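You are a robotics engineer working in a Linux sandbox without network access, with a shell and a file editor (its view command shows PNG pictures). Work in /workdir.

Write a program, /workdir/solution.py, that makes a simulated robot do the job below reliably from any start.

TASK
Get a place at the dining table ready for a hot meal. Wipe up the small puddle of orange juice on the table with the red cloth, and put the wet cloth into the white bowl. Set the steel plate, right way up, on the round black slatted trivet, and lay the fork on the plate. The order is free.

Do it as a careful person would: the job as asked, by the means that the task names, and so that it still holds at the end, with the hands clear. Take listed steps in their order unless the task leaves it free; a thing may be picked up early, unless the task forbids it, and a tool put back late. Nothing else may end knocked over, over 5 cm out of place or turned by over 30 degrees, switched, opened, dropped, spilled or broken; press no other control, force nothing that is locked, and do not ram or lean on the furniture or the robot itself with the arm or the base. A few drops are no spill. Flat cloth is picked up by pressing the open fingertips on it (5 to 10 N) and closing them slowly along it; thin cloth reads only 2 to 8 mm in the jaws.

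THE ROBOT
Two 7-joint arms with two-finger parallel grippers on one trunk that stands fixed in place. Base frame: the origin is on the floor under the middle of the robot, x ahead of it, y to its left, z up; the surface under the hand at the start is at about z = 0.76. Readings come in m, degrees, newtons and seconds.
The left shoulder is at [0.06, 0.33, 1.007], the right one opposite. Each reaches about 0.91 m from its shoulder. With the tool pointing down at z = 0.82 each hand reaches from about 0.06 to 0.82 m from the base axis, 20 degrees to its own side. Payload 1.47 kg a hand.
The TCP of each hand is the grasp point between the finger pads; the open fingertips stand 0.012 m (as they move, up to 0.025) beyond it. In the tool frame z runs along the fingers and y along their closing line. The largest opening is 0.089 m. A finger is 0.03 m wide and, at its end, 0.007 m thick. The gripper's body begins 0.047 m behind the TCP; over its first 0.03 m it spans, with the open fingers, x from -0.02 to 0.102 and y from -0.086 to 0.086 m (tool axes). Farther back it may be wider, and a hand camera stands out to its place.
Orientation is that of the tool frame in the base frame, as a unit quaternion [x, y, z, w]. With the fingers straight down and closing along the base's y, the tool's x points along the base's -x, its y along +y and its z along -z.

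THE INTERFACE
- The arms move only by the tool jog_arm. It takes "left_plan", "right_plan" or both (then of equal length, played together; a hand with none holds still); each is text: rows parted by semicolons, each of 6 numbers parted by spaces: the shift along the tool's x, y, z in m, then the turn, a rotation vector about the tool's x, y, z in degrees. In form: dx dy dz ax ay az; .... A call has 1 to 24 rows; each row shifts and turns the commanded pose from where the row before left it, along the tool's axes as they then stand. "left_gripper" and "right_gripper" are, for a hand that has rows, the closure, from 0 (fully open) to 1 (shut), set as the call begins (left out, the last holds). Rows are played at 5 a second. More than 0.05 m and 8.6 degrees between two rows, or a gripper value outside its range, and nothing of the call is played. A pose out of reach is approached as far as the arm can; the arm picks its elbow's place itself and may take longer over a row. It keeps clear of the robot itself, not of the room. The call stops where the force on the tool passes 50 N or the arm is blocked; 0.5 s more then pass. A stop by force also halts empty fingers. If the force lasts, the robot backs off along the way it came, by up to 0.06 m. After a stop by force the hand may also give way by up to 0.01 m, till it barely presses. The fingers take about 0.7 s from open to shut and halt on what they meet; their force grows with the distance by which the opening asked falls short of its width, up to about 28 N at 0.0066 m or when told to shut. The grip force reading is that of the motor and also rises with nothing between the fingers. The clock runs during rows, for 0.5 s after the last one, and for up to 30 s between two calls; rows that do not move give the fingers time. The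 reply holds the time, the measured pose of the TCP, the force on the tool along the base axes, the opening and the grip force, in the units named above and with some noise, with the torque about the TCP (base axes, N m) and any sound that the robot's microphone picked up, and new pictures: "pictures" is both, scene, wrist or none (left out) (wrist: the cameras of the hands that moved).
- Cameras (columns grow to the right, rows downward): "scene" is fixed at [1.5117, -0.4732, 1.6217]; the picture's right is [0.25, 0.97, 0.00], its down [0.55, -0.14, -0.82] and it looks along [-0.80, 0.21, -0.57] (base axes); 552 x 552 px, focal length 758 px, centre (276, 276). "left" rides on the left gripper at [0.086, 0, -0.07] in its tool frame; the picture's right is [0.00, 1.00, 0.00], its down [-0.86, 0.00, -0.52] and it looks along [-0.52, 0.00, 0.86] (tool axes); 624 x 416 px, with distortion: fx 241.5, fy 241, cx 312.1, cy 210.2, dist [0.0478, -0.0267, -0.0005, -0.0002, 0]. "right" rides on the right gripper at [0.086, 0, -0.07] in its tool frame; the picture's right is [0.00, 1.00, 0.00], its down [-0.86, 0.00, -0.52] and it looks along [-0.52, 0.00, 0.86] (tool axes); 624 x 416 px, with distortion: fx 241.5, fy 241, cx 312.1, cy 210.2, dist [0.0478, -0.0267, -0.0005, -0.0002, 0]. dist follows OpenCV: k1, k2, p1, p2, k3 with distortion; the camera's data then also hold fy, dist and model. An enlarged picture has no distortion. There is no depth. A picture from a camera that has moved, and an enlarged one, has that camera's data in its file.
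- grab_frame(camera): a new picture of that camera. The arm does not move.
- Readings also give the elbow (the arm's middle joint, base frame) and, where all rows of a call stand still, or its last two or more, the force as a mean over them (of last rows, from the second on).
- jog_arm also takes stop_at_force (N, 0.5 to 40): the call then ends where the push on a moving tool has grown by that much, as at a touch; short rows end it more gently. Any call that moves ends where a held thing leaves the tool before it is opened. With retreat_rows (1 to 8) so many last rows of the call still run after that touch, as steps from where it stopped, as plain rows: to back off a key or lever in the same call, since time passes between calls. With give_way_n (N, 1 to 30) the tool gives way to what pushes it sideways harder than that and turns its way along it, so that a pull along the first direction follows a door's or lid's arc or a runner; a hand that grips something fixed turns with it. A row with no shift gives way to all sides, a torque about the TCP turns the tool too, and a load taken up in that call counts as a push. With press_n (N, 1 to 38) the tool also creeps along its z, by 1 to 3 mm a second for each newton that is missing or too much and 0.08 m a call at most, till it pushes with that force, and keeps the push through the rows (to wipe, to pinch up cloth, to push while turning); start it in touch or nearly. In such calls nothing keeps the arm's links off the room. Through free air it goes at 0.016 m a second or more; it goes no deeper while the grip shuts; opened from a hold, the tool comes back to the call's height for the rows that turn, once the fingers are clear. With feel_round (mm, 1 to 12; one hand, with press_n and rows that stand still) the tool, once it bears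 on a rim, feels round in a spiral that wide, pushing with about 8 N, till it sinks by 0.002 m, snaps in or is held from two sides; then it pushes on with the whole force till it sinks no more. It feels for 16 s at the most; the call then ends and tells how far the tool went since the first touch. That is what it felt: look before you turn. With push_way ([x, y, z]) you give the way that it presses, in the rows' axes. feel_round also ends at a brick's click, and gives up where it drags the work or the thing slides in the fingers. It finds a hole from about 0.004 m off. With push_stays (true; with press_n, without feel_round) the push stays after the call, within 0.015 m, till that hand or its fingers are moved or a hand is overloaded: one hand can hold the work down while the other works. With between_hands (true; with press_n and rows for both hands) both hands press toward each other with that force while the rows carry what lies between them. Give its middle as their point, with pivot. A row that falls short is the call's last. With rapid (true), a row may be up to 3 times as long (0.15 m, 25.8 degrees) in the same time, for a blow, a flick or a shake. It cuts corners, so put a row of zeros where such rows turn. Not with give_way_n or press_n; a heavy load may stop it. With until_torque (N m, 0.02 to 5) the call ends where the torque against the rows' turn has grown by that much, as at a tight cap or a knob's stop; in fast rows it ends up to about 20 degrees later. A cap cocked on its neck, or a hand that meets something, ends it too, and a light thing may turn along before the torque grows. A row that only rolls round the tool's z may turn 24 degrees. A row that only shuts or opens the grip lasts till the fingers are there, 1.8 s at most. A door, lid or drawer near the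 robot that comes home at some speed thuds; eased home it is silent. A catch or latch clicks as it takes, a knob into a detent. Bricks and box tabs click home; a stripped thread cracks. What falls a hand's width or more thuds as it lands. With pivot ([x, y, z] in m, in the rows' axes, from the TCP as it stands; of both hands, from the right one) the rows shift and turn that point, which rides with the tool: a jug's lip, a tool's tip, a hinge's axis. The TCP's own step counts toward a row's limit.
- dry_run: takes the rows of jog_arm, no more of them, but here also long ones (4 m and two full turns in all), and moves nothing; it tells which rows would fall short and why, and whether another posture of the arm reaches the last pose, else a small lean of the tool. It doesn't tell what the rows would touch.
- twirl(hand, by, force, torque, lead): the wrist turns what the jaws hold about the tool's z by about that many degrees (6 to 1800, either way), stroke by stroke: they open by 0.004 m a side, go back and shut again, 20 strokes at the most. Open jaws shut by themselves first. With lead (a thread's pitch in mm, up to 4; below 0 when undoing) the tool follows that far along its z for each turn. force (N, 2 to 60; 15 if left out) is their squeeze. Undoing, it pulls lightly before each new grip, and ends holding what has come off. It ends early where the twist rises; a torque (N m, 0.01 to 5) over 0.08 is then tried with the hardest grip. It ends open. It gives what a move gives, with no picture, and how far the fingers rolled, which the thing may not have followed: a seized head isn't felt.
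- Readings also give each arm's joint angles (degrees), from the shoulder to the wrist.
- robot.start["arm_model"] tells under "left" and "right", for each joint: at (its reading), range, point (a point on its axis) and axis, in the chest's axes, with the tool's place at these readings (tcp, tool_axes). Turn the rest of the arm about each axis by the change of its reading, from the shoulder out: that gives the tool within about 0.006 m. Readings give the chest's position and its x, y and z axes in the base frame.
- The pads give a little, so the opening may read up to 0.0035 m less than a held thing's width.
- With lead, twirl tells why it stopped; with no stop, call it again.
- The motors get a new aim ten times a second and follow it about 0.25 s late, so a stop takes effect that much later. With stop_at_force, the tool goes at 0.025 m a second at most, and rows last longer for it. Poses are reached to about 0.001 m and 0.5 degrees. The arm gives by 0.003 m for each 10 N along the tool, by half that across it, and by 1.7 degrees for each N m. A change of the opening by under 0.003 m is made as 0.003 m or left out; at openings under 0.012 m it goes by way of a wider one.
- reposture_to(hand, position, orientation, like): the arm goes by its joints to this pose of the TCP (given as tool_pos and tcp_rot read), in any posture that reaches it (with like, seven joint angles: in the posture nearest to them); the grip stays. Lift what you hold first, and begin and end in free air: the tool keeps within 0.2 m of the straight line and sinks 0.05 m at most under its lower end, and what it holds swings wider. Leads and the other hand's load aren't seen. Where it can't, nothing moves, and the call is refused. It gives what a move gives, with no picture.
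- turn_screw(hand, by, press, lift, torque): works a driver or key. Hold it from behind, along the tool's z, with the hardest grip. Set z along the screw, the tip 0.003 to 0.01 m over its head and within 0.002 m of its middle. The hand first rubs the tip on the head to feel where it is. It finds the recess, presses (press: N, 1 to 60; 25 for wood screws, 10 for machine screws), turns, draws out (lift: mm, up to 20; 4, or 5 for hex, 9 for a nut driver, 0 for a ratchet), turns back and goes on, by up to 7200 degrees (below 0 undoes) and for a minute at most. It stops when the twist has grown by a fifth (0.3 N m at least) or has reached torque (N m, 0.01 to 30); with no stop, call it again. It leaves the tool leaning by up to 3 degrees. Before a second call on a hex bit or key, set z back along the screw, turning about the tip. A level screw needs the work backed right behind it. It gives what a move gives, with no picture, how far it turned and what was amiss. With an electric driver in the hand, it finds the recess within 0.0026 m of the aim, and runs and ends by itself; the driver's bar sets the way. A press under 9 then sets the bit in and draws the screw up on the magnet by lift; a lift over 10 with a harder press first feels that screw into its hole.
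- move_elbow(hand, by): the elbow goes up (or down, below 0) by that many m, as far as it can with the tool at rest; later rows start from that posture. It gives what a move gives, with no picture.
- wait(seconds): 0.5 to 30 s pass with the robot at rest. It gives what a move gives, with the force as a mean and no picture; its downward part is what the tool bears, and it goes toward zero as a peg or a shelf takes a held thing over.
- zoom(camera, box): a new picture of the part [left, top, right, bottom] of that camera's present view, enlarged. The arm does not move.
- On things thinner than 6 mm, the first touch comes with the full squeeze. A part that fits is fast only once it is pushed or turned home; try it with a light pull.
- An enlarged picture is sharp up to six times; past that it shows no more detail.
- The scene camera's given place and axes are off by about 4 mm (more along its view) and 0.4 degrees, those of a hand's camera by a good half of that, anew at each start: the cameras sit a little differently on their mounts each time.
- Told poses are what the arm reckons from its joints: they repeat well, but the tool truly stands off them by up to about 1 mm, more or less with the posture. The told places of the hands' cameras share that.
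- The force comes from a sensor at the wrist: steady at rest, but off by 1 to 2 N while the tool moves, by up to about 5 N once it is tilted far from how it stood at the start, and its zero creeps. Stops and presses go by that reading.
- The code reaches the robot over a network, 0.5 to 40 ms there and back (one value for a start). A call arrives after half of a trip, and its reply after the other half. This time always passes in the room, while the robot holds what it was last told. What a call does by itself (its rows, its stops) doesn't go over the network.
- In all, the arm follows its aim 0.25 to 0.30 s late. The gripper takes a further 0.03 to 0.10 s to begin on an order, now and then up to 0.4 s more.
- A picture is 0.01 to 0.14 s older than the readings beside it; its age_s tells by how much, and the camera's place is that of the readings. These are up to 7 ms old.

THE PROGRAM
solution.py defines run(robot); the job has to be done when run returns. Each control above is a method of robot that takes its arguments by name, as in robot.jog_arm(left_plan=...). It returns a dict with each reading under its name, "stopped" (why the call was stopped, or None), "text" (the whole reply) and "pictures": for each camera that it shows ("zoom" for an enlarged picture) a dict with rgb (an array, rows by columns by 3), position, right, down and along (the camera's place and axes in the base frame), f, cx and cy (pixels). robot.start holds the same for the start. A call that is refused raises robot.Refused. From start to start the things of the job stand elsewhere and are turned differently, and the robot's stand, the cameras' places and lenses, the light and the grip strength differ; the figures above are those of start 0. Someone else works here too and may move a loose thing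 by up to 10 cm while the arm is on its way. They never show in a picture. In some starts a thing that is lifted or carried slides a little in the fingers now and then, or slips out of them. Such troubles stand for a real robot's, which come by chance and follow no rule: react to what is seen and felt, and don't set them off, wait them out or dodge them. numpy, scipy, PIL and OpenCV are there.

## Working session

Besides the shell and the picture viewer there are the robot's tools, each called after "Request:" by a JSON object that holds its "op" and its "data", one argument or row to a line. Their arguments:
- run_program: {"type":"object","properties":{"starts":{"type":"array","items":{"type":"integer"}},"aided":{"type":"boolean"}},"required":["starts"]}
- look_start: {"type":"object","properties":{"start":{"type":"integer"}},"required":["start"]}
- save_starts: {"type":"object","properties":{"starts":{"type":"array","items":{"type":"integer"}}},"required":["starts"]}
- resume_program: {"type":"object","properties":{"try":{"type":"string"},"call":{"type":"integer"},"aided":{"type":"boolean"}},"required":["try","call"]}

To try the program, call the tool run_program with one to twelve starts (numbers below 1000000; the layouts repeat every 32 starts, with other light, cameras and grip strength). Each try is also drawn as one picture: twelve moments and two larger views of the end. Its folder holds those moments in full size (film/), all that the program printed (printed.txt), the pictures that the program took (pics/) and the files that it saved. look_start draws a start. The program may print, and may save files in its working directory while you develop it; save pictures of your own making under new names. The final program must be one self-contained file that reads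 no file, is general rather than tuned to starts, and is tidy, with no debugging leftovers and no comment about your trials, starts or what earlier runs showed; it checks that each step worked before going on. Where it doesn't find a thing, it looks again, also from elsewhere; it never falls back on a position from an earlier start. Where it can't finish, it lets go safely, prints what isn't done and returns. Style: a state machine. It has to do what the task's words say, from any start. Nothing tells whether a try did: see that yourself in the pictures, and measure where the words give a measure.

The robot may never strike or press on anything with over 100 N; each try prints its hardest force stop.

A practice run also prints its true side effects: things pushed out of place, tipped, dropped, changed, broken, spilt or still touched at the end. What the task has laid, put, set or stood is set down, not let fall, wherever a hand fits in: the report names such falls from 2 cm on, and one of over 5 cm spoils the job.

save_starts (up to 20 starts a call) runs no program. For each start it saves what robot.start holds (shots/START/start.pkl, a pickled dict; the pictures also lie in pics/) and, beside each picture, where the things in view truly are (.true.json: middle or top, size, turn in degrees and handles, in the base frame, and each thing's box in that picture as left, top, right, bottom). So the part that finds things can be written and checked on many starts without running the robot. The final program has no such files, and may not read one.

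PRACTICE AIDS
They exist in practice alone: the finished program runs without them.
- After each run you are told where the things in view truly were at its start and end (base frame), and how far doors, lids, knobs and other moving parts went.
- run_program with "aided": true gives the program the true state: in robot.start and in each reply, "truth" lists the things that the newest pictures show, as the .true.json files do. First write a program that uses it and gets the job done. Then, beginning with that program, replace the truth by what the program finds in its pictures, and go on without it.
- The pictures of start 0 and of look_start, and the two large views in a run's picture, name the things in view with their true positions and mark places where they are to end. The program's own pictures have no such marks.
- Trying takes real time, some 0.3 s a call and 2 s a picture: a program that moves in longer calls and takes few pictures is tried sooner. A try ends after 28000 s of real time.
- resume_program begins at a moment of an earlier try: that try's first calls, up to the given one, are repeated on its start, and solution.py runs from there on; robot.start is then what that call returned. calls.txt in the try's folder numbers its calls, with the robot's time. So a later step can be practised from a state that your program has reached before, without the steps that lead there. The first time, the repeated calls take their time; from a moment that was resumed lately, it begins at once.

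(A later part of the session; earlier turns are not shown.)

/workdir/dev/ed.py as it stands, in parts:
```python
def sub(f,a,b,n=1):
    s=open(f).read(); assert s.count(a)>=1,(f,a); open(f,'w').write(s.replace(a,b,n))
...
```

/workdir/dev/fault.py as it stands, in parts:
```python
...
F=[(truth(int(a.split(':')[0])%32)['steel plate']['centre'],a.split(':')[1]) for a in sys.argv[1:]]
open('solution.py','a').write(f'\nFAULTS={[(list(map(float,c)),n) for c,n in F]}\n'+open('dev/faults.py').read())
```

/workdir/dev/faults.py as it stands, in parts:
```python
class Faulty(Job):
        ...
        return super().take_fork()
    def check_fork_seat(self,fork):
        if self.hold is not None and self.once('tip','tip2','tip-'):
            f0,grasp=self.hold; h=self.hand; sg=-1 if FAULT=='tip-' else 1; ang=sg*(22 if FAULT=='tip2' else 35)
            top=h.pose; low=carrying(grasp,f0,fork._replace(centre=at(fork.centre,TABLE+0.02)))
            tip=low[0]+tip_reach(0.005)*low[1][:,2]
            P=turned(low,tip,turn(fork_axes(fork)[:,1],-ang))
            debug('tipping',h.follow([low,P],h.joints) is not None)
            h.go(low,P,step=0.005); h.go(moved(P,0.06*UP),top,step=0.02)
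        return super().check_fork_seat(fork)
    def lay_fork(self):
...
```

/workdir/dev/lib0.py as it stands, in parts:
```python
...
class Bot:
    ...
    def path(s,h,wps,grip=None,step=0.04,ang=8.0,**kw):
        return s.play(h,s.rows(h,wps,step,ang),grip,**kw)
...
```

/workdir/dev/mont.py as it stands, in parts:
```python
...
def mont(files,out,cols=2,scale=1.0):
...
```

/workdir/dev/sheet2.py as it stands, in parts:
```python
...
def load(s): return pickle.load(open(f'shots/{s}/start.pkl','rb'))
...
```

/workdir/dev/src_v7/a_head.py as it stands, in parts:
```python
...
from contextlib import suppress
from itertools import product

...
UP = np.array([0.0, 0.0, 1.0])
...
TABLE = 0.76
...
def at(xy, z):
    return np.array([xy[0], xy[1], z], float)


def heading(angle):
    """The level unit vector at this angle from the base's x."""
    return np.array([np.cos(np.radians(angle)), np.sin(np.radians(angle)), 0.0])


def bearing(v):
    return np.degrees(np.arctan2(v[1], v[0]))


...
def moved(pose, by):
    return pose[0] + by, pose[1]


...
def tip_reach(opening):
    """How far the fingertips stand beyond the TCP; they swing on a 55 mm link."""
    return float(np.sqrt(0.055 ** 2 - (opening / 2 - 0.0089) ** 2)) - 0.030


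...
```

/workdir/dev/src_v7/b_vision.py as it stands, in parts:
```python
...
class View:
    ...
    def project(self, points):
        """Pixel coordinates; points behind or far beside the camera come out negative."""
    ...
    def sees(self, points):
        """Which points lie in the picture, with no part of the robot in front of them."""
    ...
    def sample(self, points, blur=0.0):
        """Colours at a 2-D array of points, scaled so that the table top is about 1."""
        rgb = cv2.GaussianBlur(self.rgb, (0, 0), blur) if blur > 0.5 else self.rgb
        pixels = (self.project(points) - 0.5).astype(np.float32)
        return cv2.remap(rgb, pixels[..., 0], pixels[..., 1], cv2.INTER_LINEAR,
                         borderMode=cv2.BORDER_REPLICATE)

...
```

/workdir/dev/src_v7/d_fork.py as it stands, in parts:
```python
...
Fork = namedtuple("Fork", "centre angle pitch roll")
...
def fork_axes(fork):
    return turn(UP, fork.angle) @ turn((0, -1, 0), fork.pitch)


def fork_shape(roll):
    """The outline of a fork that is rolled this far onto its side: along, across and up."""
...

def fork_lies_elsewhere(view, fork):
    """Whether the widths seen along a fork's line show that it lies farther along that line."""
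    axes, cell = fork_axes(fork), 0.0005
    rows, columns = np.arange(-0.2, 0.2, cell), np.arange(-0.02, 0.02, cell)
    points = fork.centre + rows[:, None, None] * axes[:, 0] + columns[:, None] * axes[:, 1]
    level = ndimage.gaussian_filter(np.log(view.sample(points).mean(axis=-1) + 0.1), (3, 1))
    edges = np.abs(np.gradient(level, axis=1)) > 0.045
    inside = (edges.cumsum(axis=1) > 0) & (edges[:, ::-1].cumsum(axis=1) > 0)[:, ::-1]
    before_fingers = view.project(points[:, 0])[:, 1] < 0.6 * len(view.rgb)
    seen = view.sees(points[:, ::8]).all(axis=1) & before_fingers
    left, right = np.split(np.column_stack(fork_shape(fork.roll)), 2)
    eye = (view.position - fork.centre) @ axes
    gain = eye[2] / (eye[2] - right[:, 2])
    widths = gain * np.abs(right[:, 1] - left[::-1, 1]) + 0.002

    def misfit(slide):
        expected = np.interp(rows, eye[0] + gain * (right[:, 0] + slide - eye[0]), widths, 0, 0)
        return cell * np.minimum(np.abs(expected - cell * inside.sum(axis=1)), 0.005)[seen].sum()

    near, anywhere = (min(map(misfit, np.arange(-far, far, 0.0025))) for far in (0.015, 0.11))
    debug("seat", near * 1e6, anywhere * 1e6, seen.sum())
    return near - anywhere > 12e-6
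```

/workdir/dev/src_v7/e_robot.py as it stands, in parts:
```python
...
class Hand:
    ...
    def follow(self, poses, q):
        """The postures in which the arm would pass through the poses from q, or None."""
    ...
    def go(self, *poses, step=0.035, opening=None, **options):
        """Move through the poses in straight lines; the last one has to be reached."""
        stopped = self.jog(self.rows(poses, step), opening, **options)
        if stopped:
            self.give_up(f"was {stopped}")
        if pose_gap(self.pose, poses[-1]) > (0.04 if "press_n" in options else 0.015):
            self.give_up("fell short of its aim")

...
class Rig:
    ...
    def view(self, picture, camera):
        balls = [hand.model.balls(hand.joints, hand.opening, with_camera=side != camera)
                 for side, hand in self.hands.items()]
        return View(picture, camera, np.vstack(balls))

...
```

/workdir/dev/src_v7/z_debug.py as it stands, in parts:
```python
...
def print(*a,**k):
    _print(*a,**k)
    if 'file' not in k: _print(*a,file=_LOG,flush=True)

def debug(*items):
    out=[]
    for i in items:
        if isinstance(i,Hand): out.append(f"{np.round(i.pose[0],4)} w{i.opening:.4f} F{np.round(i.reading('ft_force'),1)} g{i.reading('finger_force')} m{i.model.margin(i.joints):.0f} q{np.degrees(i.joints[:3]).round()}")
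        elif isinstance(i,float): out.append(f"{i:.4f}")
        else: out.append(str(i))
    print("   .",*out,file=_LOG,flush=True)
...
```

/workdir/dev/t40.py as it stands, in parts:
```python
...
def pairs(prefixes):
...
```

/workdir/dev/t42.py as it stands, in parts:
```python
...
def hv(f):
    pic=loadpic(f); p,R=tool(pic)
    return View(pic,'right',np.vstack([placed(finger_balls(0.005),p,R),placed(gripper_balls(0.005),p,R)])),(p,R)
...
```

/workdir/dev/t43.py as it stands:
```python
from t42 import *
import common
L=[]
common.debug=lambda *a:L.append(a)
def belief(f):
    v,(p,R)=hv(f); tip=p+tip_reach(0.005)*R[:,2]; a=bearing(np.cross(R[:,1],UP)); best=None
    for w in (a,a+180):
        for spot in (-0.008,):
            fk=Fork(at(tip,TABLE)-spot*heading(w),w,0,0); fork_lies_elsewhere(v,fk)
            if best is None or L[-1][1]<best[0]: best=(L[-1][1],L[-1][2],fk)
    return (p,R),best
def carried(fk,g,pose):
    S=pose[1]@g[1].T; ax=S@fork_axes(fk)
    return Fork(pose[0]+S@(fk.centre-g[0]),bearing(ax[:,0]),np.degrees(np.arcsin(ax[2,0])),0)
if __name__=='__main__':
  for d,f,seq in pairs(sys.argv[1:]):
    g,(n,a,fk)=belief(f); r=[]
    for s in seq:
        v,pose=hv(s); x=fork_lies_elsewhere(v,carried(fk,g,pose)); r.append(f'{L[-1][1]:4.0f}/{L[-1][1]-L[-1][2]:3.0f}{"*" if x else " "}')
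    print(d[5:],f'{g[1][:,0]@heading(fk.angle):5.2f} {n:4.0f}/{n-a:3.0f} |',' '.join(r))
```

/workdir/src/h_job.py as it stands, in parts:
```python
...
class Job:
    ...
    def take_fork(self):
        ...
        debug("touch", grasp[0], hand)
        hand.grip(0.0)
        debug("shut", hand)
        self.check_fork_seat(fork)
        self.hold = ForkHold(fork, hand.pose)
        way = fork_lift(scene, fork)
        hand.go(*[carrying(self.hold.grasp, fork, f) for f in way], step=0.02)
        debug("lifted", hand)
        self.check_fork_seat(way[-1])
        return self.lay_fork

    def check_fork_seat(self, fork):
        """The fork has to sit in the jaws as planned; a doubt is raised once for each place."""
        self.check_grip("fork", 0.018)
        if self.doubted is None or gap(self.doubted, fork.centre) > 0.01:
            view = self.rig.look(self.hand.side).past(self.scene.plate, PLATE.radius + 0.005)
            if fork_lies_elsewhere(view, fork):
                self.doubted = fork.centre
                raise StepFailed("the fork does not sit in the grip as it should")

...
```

Request:
{"op": "run_program", "data": {
  "starts": [344,345,352,353,356,357,346],
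  "aided": true
}}

```text
start 344: the program ran to its end; ended at 260 s after 256 calls; force stops 0; side effects: none; picture: runs/045_start344/film.png
truly, at the start (base frame, m): red cloth middle [0.908, -0.151, 0.773], its own corners [[0.857, -0.02, 0.763], [0.831, -0.169, 0.766], [0.851, -0.243, 0.783], [0.966, -0.049, 0.781]], 51% lying open; cereal bowl middle [0.65, -0.29, 0.794], turned -90.0 degrees; steel plate middle [0.39, -0.061, 0.774], turned -86.0 degrees; trivet middle [0.37, 0.17, 0.769], turned -90.0 degrees; fork middle [0.581, 0.087, 0.771], turned 109.0 degrees; lid middle [0.749, 0.274, 0.771], turned -44.0 degrees
truly, at the end (base frame, m): red cloth middle [0.65, -0.289, 0.801], its own corners [[0.632, -0.242, 0.788], [0.59, -0.277, 0.811], [0.598, -0.305, 0.805], [0.655, -0.273, 0.775]], 18% lying open; cereal bowl middle [0.65, -0.29, 0.794], turned -90.0 degrees; steel plate middle [0.378, 0.171, 0.792], turned -87.0 degrees; trivet middle [0.37, 0.17, 0.769], turned -90.0 degrees; fork middle [0.385, 0.152, 0.801], turned 116.0 degrees
   0.0 s  survey
   9.5 s  take_plate
  27.7 s  set_plate
  38.2 s  survey
  43.1 s  take_fork
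          the fork is not in the grip (0.0000 m)
  67.0 s  let_go
  69.7 s  survey
  75.7 s  take_fork
   FAULT tip
 111.9 s  lay_fork
 128.7 s  survey
 133.4 s  take_plate
 150.8 s  set_plate
 159.4 s  survey
 164.6 s  take_fork
 188.2 s  lay_fork
 195.0 s  survey
 200.4 s  take_cloth
 218.9 s  wipe
 236.2 s  stow_cloth
 246.1 s  survey
 255.8 s  finish
The place is ready.

start 345: the program ran to its end; ended at 194 s after 185 calls; force stops 0; side effects: none; picture: runs/045_start345/film.png
truly, at the start (base frame, m): red cloth middle [0.908, -0.151, 0.773], its own corners [[0.857, -0.02, 0.763], [0.831, -0.169, 0.766], [0.851, -0.243, 0.783], [0.966, -0.049, 0.781]], 51% lying open; cereal bowl middle [0.65, -0.29, 0.794], turned -90.0 degrees; steel plate middle [0.402, -0.12, 0.774], turned -65.0 degrees; trivet middle [0.37, 0.17, 0.769], turned -90.0 degrees; fork middle [0.619, 0.135, 0.771], turned 3.0 degrees; lid middle [0.749, 0.274, 0.771], turned -44.0 degrees; toothpick tube middle [0.763, 0.289, 0.771], turned -44.0 degrees
truly, at the end (base frame, m): red cloth middle [0.648, -0.3, 0.804], its own corners [[0.637, -0.241, 0.792], [0.591, -0.281, 0.805], [0.597, -0.365, 0.836], [0.644, -0.275, 0.774]], 22% lying open; cereal bowl middle [0.65, -0.29, 0.794], turned -90.0 degrees; steel plate middle [0.373, 0.167, 0.792], turned -63.0 degrees; trivet middle [0.37, 0.17, 0.769], turned -90.0 degrees; fork middle [0.356, 0.173, 0.801], turned -27.0 degrees
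   0.0 s  survey
  10.1 s  take_plate
  27.6 s  set_plate
  41.0 s  survey
  47.7 s  take_fork
   FAULT tip-
          the left arm was stopped in row 6 (left hand): the arm was blocked (upper arm on something outside); the commanded pose is now the measured one
  71.9 s  let_go
  75.4 s  survey
  81.6 s  take_fork
 108.7 s  lay_fork
 123.5 s  survey
 132.0 s  take_cloth
 152.4 s  wipe
 169.7 s  stow_cloth
 179.4 s  survey
 189.6 s  finish
The place is ready.

start 352: the program ran to its end; ended at 187 s after 174 calls; force stops 0; side effects: none; picture: runs/045_start352/film.png
truly, at the start (base frame, m): red cloth middle [0.677, -0.536, 0.773], its own corners [[0.733, -0.408, 0.763], [0.609, -0.495, 0.766], [0.572, -0.561, 0.783], [0.79, -0.505, 0.781]], 51% lying open; cereal bowl middle [0.396, -0.452, 0.794], turned -135.0 degrees; steel plate middle [0.356, -0.151, 0.774], turned -43.0 degrees; trivet middle [0.523, 0.071, 0.769], turned -135.0 degrees; fork middle [0.618, -0.15, 0.771], turned -118.0 degrees; spoon middle [0.531, -0.708, 0.768], turned 45.0 degrees
truly, at the end (base frame, m): red cloth middle [0.397, -0.444, 0.805], its own corners [[0.367, -0.424, 0.779], [0.344, -0.441, 0.798], [0.363, -0.426, 0.782], [0.402, -0.418, 0.799]], 19% lying open; cereal bowl middle [0.396, -0.452, 0.794], turned -135.0 degrees; steel plate middle [0.527, 0.068, 0.792], turned -102.0 degrees; fork middle [0.538, 0.084, 0.801], turned -117.0 degrees
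   0.0 s  survey
   9.1 s  take_plate
  28.0 s  set_plate
  40.2 s  survey
  45.5 s  take_fork
   FAULT tip
          the right arm was stopped in row 11 (right hand): the held thing left the tool; the commanded pose is now the measured one
  69.4 s  let_go
  72.1 s  survey
  77.5 s  take_fork
  98.0 s  lay_fork
 112.5 s  survey
 119.9 s  take_cloth
 144.4 s  wipe
 162.2 s  stow_cloth
 171.8 s  survey
 182.2 s  finish
The place is ready.

start 353: the program ran to its end; ended at 163 s after 148 calls; force stops 0; side effects: none; picture: runs/045_start353/film.png
truly, at the start (base frame, m): red cloth middle [0.908, -0.151, 0.773], its own corners [[0.857, -0.02, 0.763], [0.831, -0.169, 0.766], [0.851, -0.243, 0.783], [0.966, -0.049, 0.781]], 51% lying open; cereal bowl middle [0.65, -0.29, 0.794], turned -90.0 degrees; steel plate middle [0.405, -0.147, 0.774], turned 126.0 degrees; trivet middle [0.37, 0.17, 0.769], turned -90.0 degrees; fork middle [0.653, 0.099, 0.771], turned 170.0 degrees
truly, at the end (base frame, m): red cloth middle [0.646, -0.293, 0.805], its own corners [[0.609, -0.249, 0.798], [0.587, -0.285, 0.813], [0.606, -0.275, 0.794], [0.643, -0.277, 0.774]], 18% lying open; cereal bowl middle [0.65, -0.29, 0.794], turned -90.0 degrees; steel plate middle [0.367, 0.172, 0.792], turned 128.0 degrees; trivet middle [0.37, 0.17, 0.769], turned -90.0 degrees; fork middle [0.387, 0.18, 0.801], turned -157.0 degrees
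   0.0 s  survey
   7.5 s  take_plate
  25.1 s  set_plate
  38.8 s  survey
  45.5 s  take_fork
   FAULT tip-
  75.7 s  lay_fork
  88.4 s  survey
  94.8 s  take_cloth
 119.9 s  wipe
 137.5 s  stow_cloth
 147.7 s  survey
 159.1 s  finish
The place is ready.

start 356: the program ran to its end; ended at 189 s after 177 calls; force stops 0; side effects: none; picture: runs/045_start356/film.png
truly, at the start (base frame, m): red cloth middle [0.908, -0.151, 0.773], its own corners [[0.857, -0.02, 0.763], [0.831, -0.169, 0.766], [0.851, -0.243, 0.783], [0.966, -0.049, 0.781]], 51% lying open; cereal bowl middle [0.65, -0.29, 0.794], turned -90.0 degrees; steel plate middle [0.388, -0.158, 0.774], turned -5.0 degrees; trivet middle [0.37, 0.17, 0.769], turned -90.0 degrees; fork middle [0.594, 0.058, 0.771], turned 178.0 degrees
truly, at the end (base frame, m): red cloth middle [0.645, -0.296, 0.803], its own corners [[0.619, -0.246, 0.792], [0.584, -0.283, 0.831], [0.599, -0.3, 0.805], [0.635, -0.272, 0.776]], 19% lying open; cereal bowl middle [0.65, -0.29, 0.794], turned -90.0 degrees; steel plate middle [0.37, 0.174, 0.792], turned -5.0 degrees; trivet middle [0.37, 0.17, 0.769], turned -90.0 degrees; fork middle [0.391, 0.173, 0.801], turned 178.0 degrees
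   0.0 s  survey
   6.8 s  take_plate
  24.3 s  set_plate
  37.6 s  survey
  43.7 s  take_fork
   FAULT tip2
          the left arm was stopped in row 21 (left hand): the arm was blocked (upper arm on something outside); the commanded pose is now the measured one
  67.6 s  let_go
  72.6 s  survey
  78.8 s  take_fork
 104.2 s  lay_fork
 116.3 s  survey
 122.9 s  take_cloth
 146.9 s  wipe
 165.7 s  stow_cloth
 175.0 s  survey
 184.7 s  finish
The place is ready.

start 357: the program ran to its end; ended at 163 s after 151 calls; force stops 0; side effects: none; picture: runs/045_start357/film.png
truly, at the start (base frame, m): red cloth middle [0.677, -0.536, 0.773], its own corners [[0.733, -0.408, 0.763], [0.609, -0.495, 0.766], [0.572, -0.561, 0.783], [0.79, -0.505, 0.781]], 51% lying open; cereal bowl middle [0.396, -0.452, 0.794], turned -135.0 degrees; steel plate middle [0.347, -0.12, 0.774], turned -135.0 degrees; trivet middle [0.523, 0.071, 0.769], turned -135.0 degrees; fork middle [0.526, -0.16, 0.771], turned -139.0 degrees; spoon middle [0.531, -0.708, 0.768], turned 45.0 degrees
truly, at the end (base frame, m): red cloth middle [0.398, -0.44, 0.805], its own corners [[0.35, -0.427, 0.79], [0.342, -0.436, 0.812], [0.36, -0.418, 0.796], [0.401, -0.401, 0.789]], 16% lying open; cereal bowl middle [0.396, -0.452, 0.794], turned -135.0 degrees; steel plate middle [0.523, 0.065, 0.792], turned -129.0 degrees; fork middle [0.539, 0.077, 0.801], turned -140.0 degrees
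   0.0 s  survey
   9.7 s  take_plate
  33.5 s  set_plate
  45.9 s  survey
  54.0 s  take_fork
   FAULT tip2
  79.3 s  lay_fork
  93.3 s  survey
  98.8 s  take_cloth
 121.3 s  wipe
 138.5 s  stow_cloth
 148.2 s  survey
 158.5 s  finish
The place is ready.

start 346: the program ran to its end; ended at 217 s after 217 calls; force stops 0; side effects: none; picture: runs/045_start346/film.png
truly, at the start (base frame, m): red cloth middle [0.908, -0.151, 0.773], its own corners [[0.857, -0.02, 0.763], [0.831, -0.169, 0.766], [0.851, -0.243, 0.783], [0.966, -0.049, 0.781]], 51% lying open; cereal bowl middle [0.65, -0.29, 0.794], turned -90.0 degrees; steel plate middle [0.396, -0.114, 0.774], turned 104.0 degrees; trivet middle [0.37, 0.17, 0.769], turned -90.0 degrees; fork middle [0.63, -0.058, 0.771], turned 92.0 degrees; lid middle [0.749, 0.274, 0.771], turned -44.0 degrees
truly, at the end (base frame, m): red cloth middle [0.65, -0.289, 0.801], its own corners [[0.63, -0.241, 0.79], [0.59, -0.285, 0.812], [0.633, -0.372, 0.838], [0.651, -0.267, 0.775]], 20% lying open; cereal bowl middle [0.651, -0.289, 0.794], turned -90.0 degrees; steel plate middle [0.368, 0.182, 0.792], turned 107.0 degrees; trivet middle [0.37, 0.17, 0.769], turned -90.0 degrees; fork middle [0.36, 0.166, 0.801], turned 71.0 degrees
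   0.0 s  survey
   7.8 s  take_plate
  25.5 s  set_plate
  38.1 s  survey
  44.1 s  take_fork
          the right arm was stopped in row 9 (right hand): the held thing left the tool; the commanded pose is now the measured one
  67.3 s  let_go
  70.1 s  survey
  74.6 s  take_fork
  95.3 s  lay_fork
          the right arm was stopped in row 2 (right hand): the held thing left the tool; the commanded pose is now the measured one
  99.2 s  let_go
 101.9 s  survey
 106.4 s  take_fork
 133.1 s  lay_fork
 146.2 s  survey
 151.6 s  take_cloth
 174.8 s  wipe
 192.0 s  stow_cloth
 202.5 s  survey
 213.2 s  finish
The place is ready.
```

```bash
cd /workdir && for s in 344 345 353 356 357; do echo == $s; grep -n -B7 -A6 "FAULT" runs/045_start$s/log.txt | grep -v rough | cut -c1-170; done; cat > dev/t45.py <<'EOF'
from t40 import *
ims=[]
for d in sorted(glob.glob('runs/'+sys.argv[1]+'*')):
    fs=sorted(glob.glob(d+'/pics/*.png'),key=lambda f:int(os.path.basename(f).split('_')[0]))
    num=[int(os.path.basename(f).split('_')[0]) for f in fs]; cam=[os.path.basename(f)[:-4].split('_')[1] for f in fs]
    for i,f in enumerate(fs[:-1]):
        if cam[i] in('right','left') and num[i+1]>num[i]+1 and num[i-1]<num[i]-1 and json.load(open(f[:-4]+'.json'))['position'][2]<0.95:
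            im=Image.open(f).convert('RGB').crop((242,0,382,300)); ImageDraw.Draw(im).text((2,2),d[14:]+' '+os.path.basename(f)[:-4],fill=(0,255,0)); ims.append(np.array(im))
mont(ims,'dev/m.png',11,1.0)
EOF
python3 dev/t45.py 045
```

```text
== 344
56-   . fork Fork(centre=array([0.506, 0.034, 0.76 ]), angle=np.float64(117.59731648928822), pitch=np.float64(0.0), roll=0) right (-0.008, 0, 0, 1)
57-   . hover Fork(centre=array([0.507, 0.033, 0.76 ]), angle=np.float64(117.26444290305564), pitch=np.float64(0.0), roll=0) 0.5888
58-   . touch [0.511 0.026 0.784] [0.51  0.026 0.784] w0.0348 F[-0.1  0.   0.6] g0.0 m74 q[37. 33.  1.]
59-   . touch [0.511 0.026 0.784] [0.51  0.026 0.785] w0.0180 F[-0.3 -0.1  0.7] g0.2 m74 q[37. 33.  2.]
60-   . shut [0.51  0.026 0.785] w0.0084 F[ 0.3 -0.4  0.1] g24.6 m74 q[37. 33.  1.]
61-   . seat 154.3749 154.3749 148
62-   . lifted [ 0.541 -0.006  0.858] w0.0084 F[-0.1  0.2 -0.7] g25.1 m70 q[32. 27.  2.]
63:   FAULT tip
64-   . tipping True
65-   . seat 255.9859 255.9859 174
66- 111.9 s  lay_fork
69-   . plate [0.371 0.177 0.803] [0.37  0.177 0.803] 5
== 345
38-   . fork Fork(centre=array([0.619, 0.135, 0.76 ]), angle=np.float64(363.53499733391305), pitch=np.float64(0.0), roll=0) left (-0.008, 0, 0, 1)
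39-   . hover Fork(centre=array([0.62 , 0.135, 0.76 ]), angle=np.float64(363.2696667161636), pitch=np.float64(0.0), roll=0) 0.6722
40-   . touch [0.612 0.135 0.784] [0.613 0.135 0.785] w0.0347 F[-0.2 -0.2  0.4] g0.1 m71 q[21. 35. -2.]
41-   . touch [0.612 0.135 0.784] [0.613 0.135 0.785] w0.0175 F[-0.1 -0.8  1. ] g0.2 m71 q[21. 35. -2.]
42-   . shut [0.613 0.135 0.785] w0.0084 F[-0.4 -0.3  0.1] g29.2 m71 q[21. 35. -2.]
43-   . seat 208.7266 208.7266 174
44-   . lifted [0.603 0.136 0.859] w0.0084 F[ 0.  -0.2 -0.4] g27.7 m71 q[21. 27. -2.]
45:   FAULT tip-
46-   . tipping False
47-          the left arm was stopped in row 6 (left hand): the arm was blocked (upper arm on something outside); the commanded pose is now the measured one
48-  71.9 s  let_go
49-  75.4 s  survey
50-   . bare right 1.0000
51-   . bare left 1.0000
== 353
38-   . fork Fork(centre=array([0.657, 0.101, 0.76 ]), angle=np.float64(172.02426896554698), pitch=np.float64(0.0), roll=0) left (-0.008, 0, -7, -1)
39-   . hover Fork(centre=array([0.658, 0.101, 0.76 ]), angle=np.float64(170.2304520752677), pitch=np.float64(0.0), roll=0) 0.6087
40-   . touch [0.665 0.096 0.787] [0.666 0.097 0.787] w0.0356 F[-0.1  0.1  0.8] g0.0 m48 q[25. 48. -2.]
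41-   . touch [0.665 0.096 0.787] [0.666 0.096 0.787] w0.0185 F[-0.3  0.1  0.7] g0.0 m48 q[25. 48. -2.]
42-   . shut [0.666 0.096 0.787] w0.0088 F[-0.4  0.   0.2] g27.8 m48 q[25. 48. -2.]
43-   . seat 141.6364 141.6364 177
44-   . lifted [0.61  0.11  0.859] w0.0088 F[-0.1  0.  -0.4] g27.3 m64 q[26. 31. -2.]
45:   FAULT tip-
46-   . tipping True
47-   . seat 88.6352 88.6352 176
48-  75.7 s  lay_fork
51-   . plate [0.368 0.173 0.803] [0.365 0.171 0.803] 5
== 356
38-   . fork Fork(centre=array([0.595, 0.061, 0.76 ]), angle=np.float64(178.31065303667253), pitch=np.float64(0.0), roll=0) left (-0.008, -12, 0, -1)
39-   . hover Fork(centre=array([0.591, 0.06 , 0.76 ]), angle=np.float64(177.7992366157417), pitch=np.float64(0.0), roll=0) 0.6620
40-   . touch [0.604 0.06  0.786] [0.605 0.06  0.787] w0.0356 F[-0.8  0.4  0.6] g0.1 m47 q[25. 48. -1.]
41-   . touch [0.604 0.06  0.786] [0.605 0.06  0.788] w0.0176 F[-0.7  0.3  1. ] g0.0 m47 q[25. 47. -1.]
42-   . shut [0.605 0.06  0.788] w0.0084 F[-0.3 -0.1 -0.1] g22.0 m47 q[25. 47. -1.]
43-   . seat 262.7881 262.7881 172
44-   . lifted [0.599 0.063 0.862] w0.0084 F[ 0.  -0.2 -0.5] g21.3 m46 q[25. 41. -1.]
45:   FAULT tip2
46-   . tipping False
47-          the left arm was stopped in row 21 (left hand): the arm was blocked (upper arm on something outside); the commanded pose is now the measured one
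48-  67.6 s  let_go
49-  72.6 s  survey
50-   . bare right 1.0000
51-   . bare left 1.0000
== 357
38-   . fork Fork(centre=array([ 0.525, -0.162,  0.76 ]), angle=np.float64(220.3158342607974), pitch=np.float64(0.0), roll=0) right (-0.008, 0, 0, -1)
39-   . hover Fork(centre=array([ 0.527, -0.16 ,  0.76 ]), angle=np.float64(219.92831569946537), pitch=np.float64(0.0), roll=0) 0.6066
40-   . touch [ 0.533 -0.155  0.784] [ 0.533 -0.154  0.784] w0.0353 F[-0.3 -0.1  0.6] g0.0 m61 q[20. 22.  1.]
41-   . touch [ 0.533 -0.155  0.784] [ 0.533 -0.155  0.785] w0.0185 F[-0.1 -0.1  0.6] g0.1 m60 q[20. 22.  1.]
42-   . shut [ 0.533 -0.155  0.785] w0.0084 F[ 0.   0.  -0.2] g28.1 m60 q[20. 22.  1.]
43-   . seat 245.3416 239.7681 174
44-   . lifted [ 0.532 -0.169  0.858] w0.0084 F[ 0.3 -0.3 -1. ] g27.5 m62 q[18. 13.  1.]
45:   FAULT tip2
46-   . tipping True
47-   . seat 161.2167 161.2167 174
48-  79.3 s  lay_fork
51-   . plate [0.529 0.069 0.803] [0.528 0.069 0.803] 6
```

View /workdir/dev/m.png

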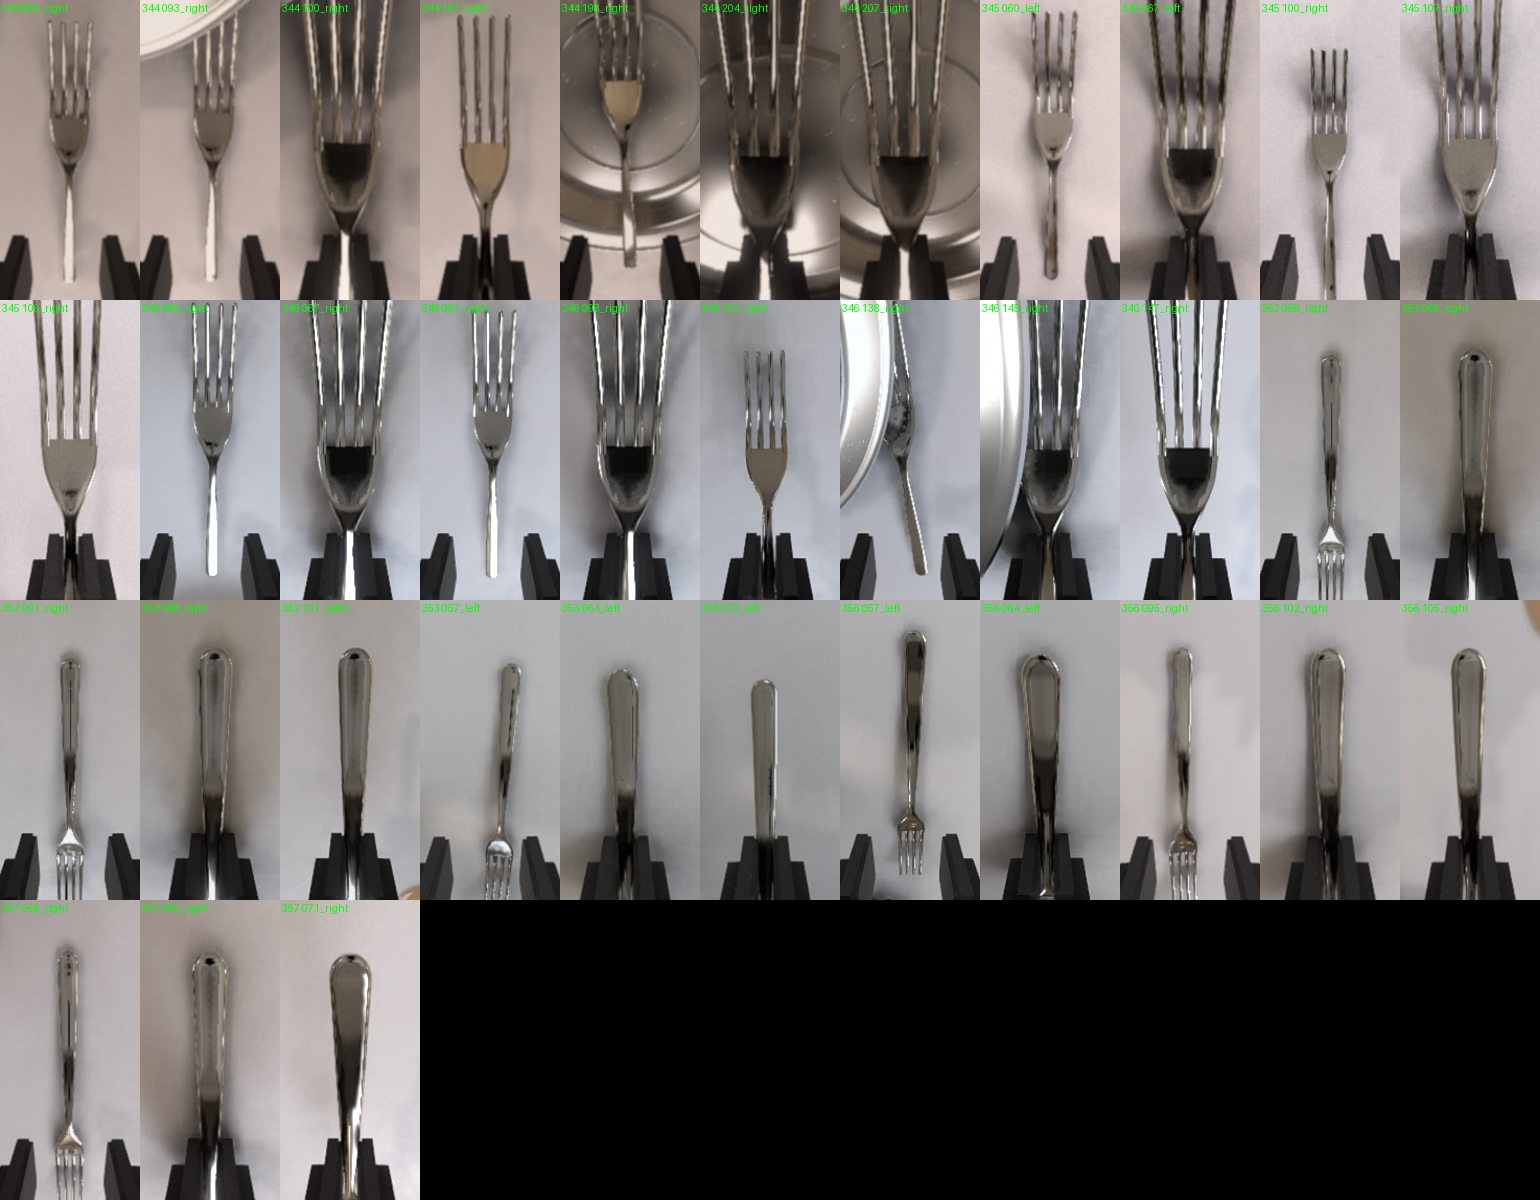

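```bash
cd /workdir && python3 - <<'EOF'
exec(open('dev/ed.py').read())
s=open('src/d_fork.py').read()
i=s.index('def fork_lies_elsewhere')
s=s[:i]+'''def fork_lies_elsewhere(view, fork):
    """Whether the widths seen along a fork's line show that it has slid along it or tipped."""
    axes, cell = fork_axes(fork), 0.0005
    rows, columns = np.arange(-0.2, 0.2, cell), np.arange(-0.02, 0.02, cell)
    points = fork.centre + rows[:, None, None] * axes[:, 0] + columns[:, None] * axes[:, 1]
    level = ndimage.gaussian_filter(np.log(view.sample(points).mean(axis=-1) + 0.1), (3, 1))
    edges = np.abs(np.gradient(level, axis=1)) > 0.045
    inside = (edges.cumsum(axis=1) > 0) & (edges[:, ::-1].cumsum(axis=1) > 0)[:, ::-1]
    before_fingers = view.project(points[:, 0])[:, 1] < 0.6 * len(view.rgb)
    seen = view.sees(points[:, ::8]).all(axis=1) & before_fingers
    left, right = np.split(np.column_stack(fork_shape(fork.roll)), 2)
    eye, widths = (view.position - fork.centre) @ axes, np.abs(right[:, 1] - left[::-1, 1])

    def misfit(slide, tip):
        side = (right[:, 0] + slide + 1j * right[:, 2]) * np.exp(1j * np.radians(tip))
        gain = eye[2] / np.maximum(eye[2] - side.imag, 0.02)
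        places = np.maximum.accumulate(eye[0] + gain * (side.real - eye[0]))
        expected = np.interp(rows, places, gain * widths + 0.002, 0, 0)
        return cell * np.minimum(np.abs(expected - cell * inside.sum(axis=1)), 0.005)[seen].sum()

    near, anywhere = (min(starmap(misfit, product(np.arange(-far, far, 0.0025), tips)))
                      for far, tips in ((0.015, range(-10, 11, 5)), (0.11, range(-50, 51, 5))))
    debug("seat", near * 1e6, anywhere * 1e6, seen.sum())
    debug("best", min(product(np.arange(-0.11, 0.11, 0.0025), range(-50, 51, 5)), key=lambda a: misfit(*a)))
    return near - anywhere > 12e-6
'''
open('src/d_fork.py','w').write(s)
sub('src/a_head.py','from itertools import product','from itertools import product, starmap')
EOF
cat > dev/t46.py <<'EOF'
from t43 import *
def singles(d):
    fs=sorted(glob.glob(d+'/pics/*.png'),key=lambda f:int(os.path.basename(f).split('_')[0]))
    num=[int(os.path.basename(f).split('_')[0]) for f in fs]; cam=[os.path.basename(f)[:-4].split('_')[1] for f in fs]
    return fs,num,cam
def belief(f):
    v,(p,R)=hv(f); tip=p+tip_reach(0.005)*R[:,2]; a=bearing(np.cross(R[:,1],UP)); best=None
    for w in (a,a+180):
        fk=Fork(at(tip,TABLE)+0.008*heading(w),w,0,0); fork_lies_elsewhere(v,fk)
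        if best is None or L[-2][1]<best[0]: best=(L[-2][1],L[-2][2],fk)
    return (p,R),best
C=[(d[5:],f,seq[0]) for d,f,seq in pairs(['040','042','043'])]
for d,a,b in(('045_start344','100_right','107_right'),('045_start345','107_right','109_right'),('045_start346','098_right','101_right'),('045_start352','098_right','101_right'),('045_start353','064_left','072_left'),('045_start356','102_right','105_right'),('045_start357','065_right','071_right')):
    C.append((d,f'runs/{d}/pics/{a}.png',f'runs/{d}/pics/{b}.png'))
rng=np.random.default_rng(0)
for n,f,s in C:
    g,(a,b,fk)=belief(f); v,pose=hv(s); r=[]
    for noise,blur in((0,0),(0.03,0),(0.015,1.2)):
        w=copy.copy(v); w.rgb=((cv2.GaussianBlur(v.rgb,(0,0),blur) if blur else v.rgb)+noise*rng.normal(size=v.rgb.shape)).clip(0).astype(np.float32)
        x=fork_lies_elsewhere(w,carried(fk,g,pose)); r.append(f'{L[-2][1]:4.0f}/{L[-2][1]-L[-2][2]:3.0f}{"*" if x else " "} ({L[-1][1][0]*1000:4.0f},{L[-1][1][1]:3})')
    print(n,f'{g[1][:,0]@heading(fk.angle):5.2f} {a:4.0f}/{a-b:3.0f} |',' '.join(r))
EOF
time python3 dev/t46.py
```

```text
040_start196 -1.00  189/ 21 |   61/  0  (   0, -5)   60/  0  (   0, -5)   67/  0  (   0, -5)
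040_start320 -1.00  163/112 |  136/103* (  33, -5)  136/102* (  33, -5)  133/ 96* (  33, -5)
040_start326 -1.00  143/ 14 |   58/ -0  ( -10,  0)   58/ -0  ( -10,  0)   61/ -0  ( -10,  0)
040_start339 -0.91  171/ -0 |   72/ -0  (   0,  0)   73/ -0  (   0,  0)   87/ -0  (   0,  0)
042_start344  1.00  143/  0 |  117/ -0  (  -2,  0)  118/ -0  (  -2,  0)  122/ -0  (  -2,  0)
042_start345  1.00  215/  0 |   88/ -0  (  -5,  0)   89/ -0  (  -5,  0)   88/ -0  (  -5,  0)
042_start346  1.00  150/ -0 |  124/ -0  (  -2,  0)  123/ -0  (  -2,  0)  139/  0  (  -5,  0)
042_start347  0.98  262/  0 |  106/ -0  (  -2,  0)  106/ -0  (  -2,  0)  118/ -0  (  -2,  0)
042_start348  1.00  146/  0 |  124/  0  (  -2,  0)  121/  0  (  -2,  0)  119/  0  (  -2,  0)
042_start349  1.00  151/ -0 |  116/ -0  (   0,  5)  116/ -0  (   0,  5)  125/ -0  (   0,  5)
042_start350  1.00  115/  0 |  130/  0  (  -5,  5)  128/  0  (  -5,  5)  130/  0  (  -5,  5)
042_start351 -0.83  208/ 43 |   65/ -0  (   3, -5)   66/ -0  (   0,  0)   56/ -0  (   0,  0)
042_start352 -1.00  177/  0 |  168/ 55* (  15,-15)  168/ 54* (  15,-15)  168/ 68* (  10,-20)
042_start353 -1.00  156/ -0 |   59/ -0  (  -2, -5)   59/ -0  (  -2, -5)   64/ -0  (  -2, -5)
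042_start354  0.91  322/ 11 |  247/  0  ( -15, -5)  247/  0  ( -15, -5)  254/ -0  ( -15, -5)
042_start355  1.00  127/  0 |   85/  0  (   0, -5)   85/  0  (   0, -5)   85/ -0  (   0, -5)
043_start356  1.00  195/  0 |  121/ -0  (  -2,  0)  118/ -0  (  -2,  0)  127/ -0  (  -2,  0)
043_start357 -1.00  198/  0 |   31/ -0  (  -2, -5)   31/ -0  (  -2, -5)   45/ -0  (  -2, -5)
043_start358  0.98  275/ -0 |  109/ -0  (   0,  0)  109/ -0  (   0,  0)   96/ -0  (   0,  0)
043_start359  0.98  207/  0 |  160/ -0  (  -5,  0)  160/ -0  (  -5,  0)  168/ -0  (  -5,  0)
043_start359  0.82  713/126 |  710/  5  ( -57,-15)  707/  1  (  15,  0)  730/ 94* ( -52,-20)
043_start360  1.00  114/ -0 |   95/  0  (  -5,  0)   96/  0  (  -5,  0)  101/  0  (  -5,  0)
043_start361  1.00  182/  0 |  117/ -0  (  -5,  0)  117/ -0  (  -5,  0)  117/  0  (  -2,  5)
043_start362 -0.98  160/ -0 |   60/ -0  (  -7,  0)   59/ -0  (  -7,  0)   67/ -0  (  -7,  0)
043_start363 -0.98  160/  0 |   53/ -0  (   0,  0)   52/ -0  (   0,  0)   62/ -0  (   0,  0)
043_start364  0.98  218/  0 |  106/ -0  (  -7,  0)  108/ -0  (  -7,  0)   88/ -0  (  -7,  0)
043_start365 -0.98  128/ -0 |   51/ -0  (  -5,  0)   51/ -0  (  -5,  0)   52/ -0  (  -5,  0)
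043_start366 -0.83  251/ 59 |   66/ -0  (   0,  0)   69/ -0  (   0,  0)   70/ -0  (   3, -5)
043_start367 -1.00  183/ -0 |   55/  0  (  -5, -5)   52/  0  (  -5, -5)   61/ -0  (  -2, -5)
045_start344  1.00  149/ -0 |  195/116* (  -2,-30)  195/116* (  -2,-30)  181/100* (  -2,-25)
045_start345  0.98  222/ -0 |   89/ -0  (  -2,  0)   90/ -0  (  -2,  0)   93/ -0  (  -2,  0)
045_start346  1.00  136/  0 |  294/212* (   3,-50)  295/213* (   3,-50)  282/200* (   3,-50)
045_start352 -1.00  196/  0 |   51/ -0  (   0,  0)   51/ -0  (   0,  0)   55/ -0  (   0, -5)
045_start353 -1.00  100/  0 |   42/ -0  (   8, 10)   42/ -0  (   8, 10)   47/ 23* (   8, 15)
045_start356 -1.00  233/ 21 |   67/ -0  (   0, -5)   67/ -0  (   0, -5)   68/ -0  (   0, -5)
045_start357 -1.00  229/  1 |   55/ -0  (  -2,-10)   56/ -0  (  -2,-10)   98/ -0  (  -2,-10)
real	0m43.780s
user	0m42.307s
sys	0m0.413s
```

```bash
cd /workdir && python3 - <<'EOF'
exec(open('dev/ed.py').read())
sub('src/d_fork.py','def fork_lies_elsewhere(view, fork):','def fork_lies_elsewhere(view, fork, most_tip=0):')
cut_a=open('src/d_fork.py').read()
i=cut_a.index('    near, anywhere = (min(starmap')
cut_a=cut_a[:i]+'''    def least_misfit(slide, tip):
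        return min(starmap(misfit, product(np.arange(-slide, slide, 0.0025),
                                           range(-tip, tip + 1, 5))))

    near, anywhere = least_misfit(0.015, min(10, most_tip)), least_misfit(0.11, most_tip)
    debug("seat", near * 1e6, anywhere * 1e6, seen.sum())
    return near - anywhere > 12e-6
'''
open('src/d_fork.py','w').write(cut_a)
sub('src/h_job.py','self.check_fork_seat(way[-1])','self.check_fork_seat(way[-1], most_tip=50)')
sub('src/h_job.py','def check_fork_seat(self, fork):','def check_fork_seat(self, fork, most_tip=0):')
sub('src/h_job.py','if fork_lies_elsewhere(view, fork):','if fork_lies_elsewhere(view, fork, most_tip):')
s=open('dev/faults.py').read()
s=s.replace('def check_fork_seat(self,fork):','def check_fork_seat(self,fork,most_tip=0):').replace('super().check_fork_seat(fork)','super().check_fork_seat(fork,most_tip)')
s=s.replace("h.go(low,P,step=0.005); h.go(moved(P,0.06*UP),top,step=0.02)","if h.follow([low,P],h.joints): h.go(low,P,step=0.005); h.go(moved(P,0.06*UP),top,step=0.02)").replace("22 if FAULT=='tip2' else 35","32 if FAULT=='tip2' else 42")
open('dev/faults.py','w').write(s)
EOF
git diff --stat 2>/dev/null; python3 dev/t31.py | awk '{print}' | cut -c1-110 | awk 'NR%6==0 || /\*/' | head -50; python3 dev/fault.py 344:tip2 353:tip- 357:tip2 348:tip- 346:tip
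```

```text
218/0   (-0.008, 0, 0, 1)      true    2 tilt  0 n 176   -0    -0     0    -0 
333/10  (-0.04, 34, 13, -1)    true   -9 tilt  0 n 266   -0    -0    -0     0 
333/17  (-0.04, -12, 13, 1)    true  -14 tilt 61 n 205   83*   84*   84*   31*
218/9   (-0.008, -12, 0, -1)   true   17 tilt  0 n 170   49*   50*   53*   52*
339/1   (-0.008, 12, 0, -1)    true  -19 tilt  0 n 195   54*   54*   51*   10 
218/1   (-0.008, 0, 0, 1)      true  -20 tilt  0 n 176   20*   20*   20*    7 
333/3   (-0.008, 0, 0, 1)      true   20 tilt  0 n 175   75*   77*   76*   67*
339/3   (-0.008, 12, 0, -1)    true   22 tilt  0 n 196   59*   59*   61*   61*
320/7   (-0.008, 0, -13, -1)   true  -24 tilt 89 n 204  236*  236*  234*  252*
326/3   (-0.008, 0, -7, -1)    true   24 tilt  0 n 178   36*   37*   40*   39*
339/10  (-0.075, 24, -13, 1)   true  -26 tilt  0 n 174  135*  136*  149*  127*
218/3   (-0.008, 0, 0, 1)      true   29 tilt  0 n 178  103*  101*  110*   99*
339/13  (-0.04, 12, 0, -1)     true  -30 tilt  0 n 196   39*   37*   33*   38*
333/7   (-0.04, 34, 13, -1)    true  -31 tilt  0 n 266   15*   16*   13*   18*
333/14  (-0.04, -12, 13, 1)    true  -35 tilt  0 n 194  108*  110*  109*   63*
218/10  (-0.008, -12, 0, -1)   true   37 tilt  0 n 172  165*  163*  166*  169*
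320/2   (-0.008, 0, -7, 1)     true  -39 tilt 85 n 174  288*  286*  288*  354*
218/16  (-0.075, 24, -13, 1)   true  -40 tilt  0 n 180  199*  189*  181*  168*
333/4   (-0.008, 0, 0, 1)      true   41 tilt  0 n 174  130*  139*  105*  133*
326/4   (-0.008, 0, -7, -1)    true   42 tilt  1 n 178  156*  156*  154*  154*
320/8   (-0.008, 0, -13, -1)   true  -42 tilt 78 n 176  185*  185*  182*  196*
339/4   (-0.008, 12, 0, -1)    true   42 tilt  0 n 197  186*  184*  183*  171*
218/4   (-0.008, 0, 0, 1)      true   44 tilt  0 n 176  121*  121*  106*  105*
339/9   (-0.075, 24, -13, 1)   true  -48 tilt  1 n 177  185*  184*  190*  175*
333/8   (-0.04, 34, 13, -1)    true  -49 tilt  0 n 272   56*   57*   68*   75*
339/14  (-0.04, 12, 0, -1)     true  -52 tilt  0 n 195  186*  179*  181*  148*
333/15  (-0.04, -12, 13, 1)    true  -52 tilt  1 n 199  196*  189*  176*  211*
218/11  (-0.008, -12, 0, -1)   true   61 tilt  0 n 170  302*  300*  298*  302*
218/13  (-0.075, 24, -13, 1)   true  -66 tilt  0 n 181  151*  149*  157*  122*
339/6   (-0.075, 24, -13, 1)   true  -68 tilt  0 n 176  196*  196*  194*  182*
333/5   (-0.008, 0, 0, 1)      true   72 tilt  0 n 173   69*   77*   77*   51*
218/5   (-0.008, 0, 0, 1)      true   74 tilt  0 n 177  234*  232*  242*  183*
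218/14  (-0.075, 24, -13, 1)   true  -83 tilt  1 n 185  218*  220*  220*  206*
339/7   (-0.075, 24, -13, 1)   true  -87 tilt  0 n 175  252*  255*  255*  263*
339/8   (-0.075, 24, -13, 1)   true -107 tilt 18 n 195  278*  268*  269*  244*
```

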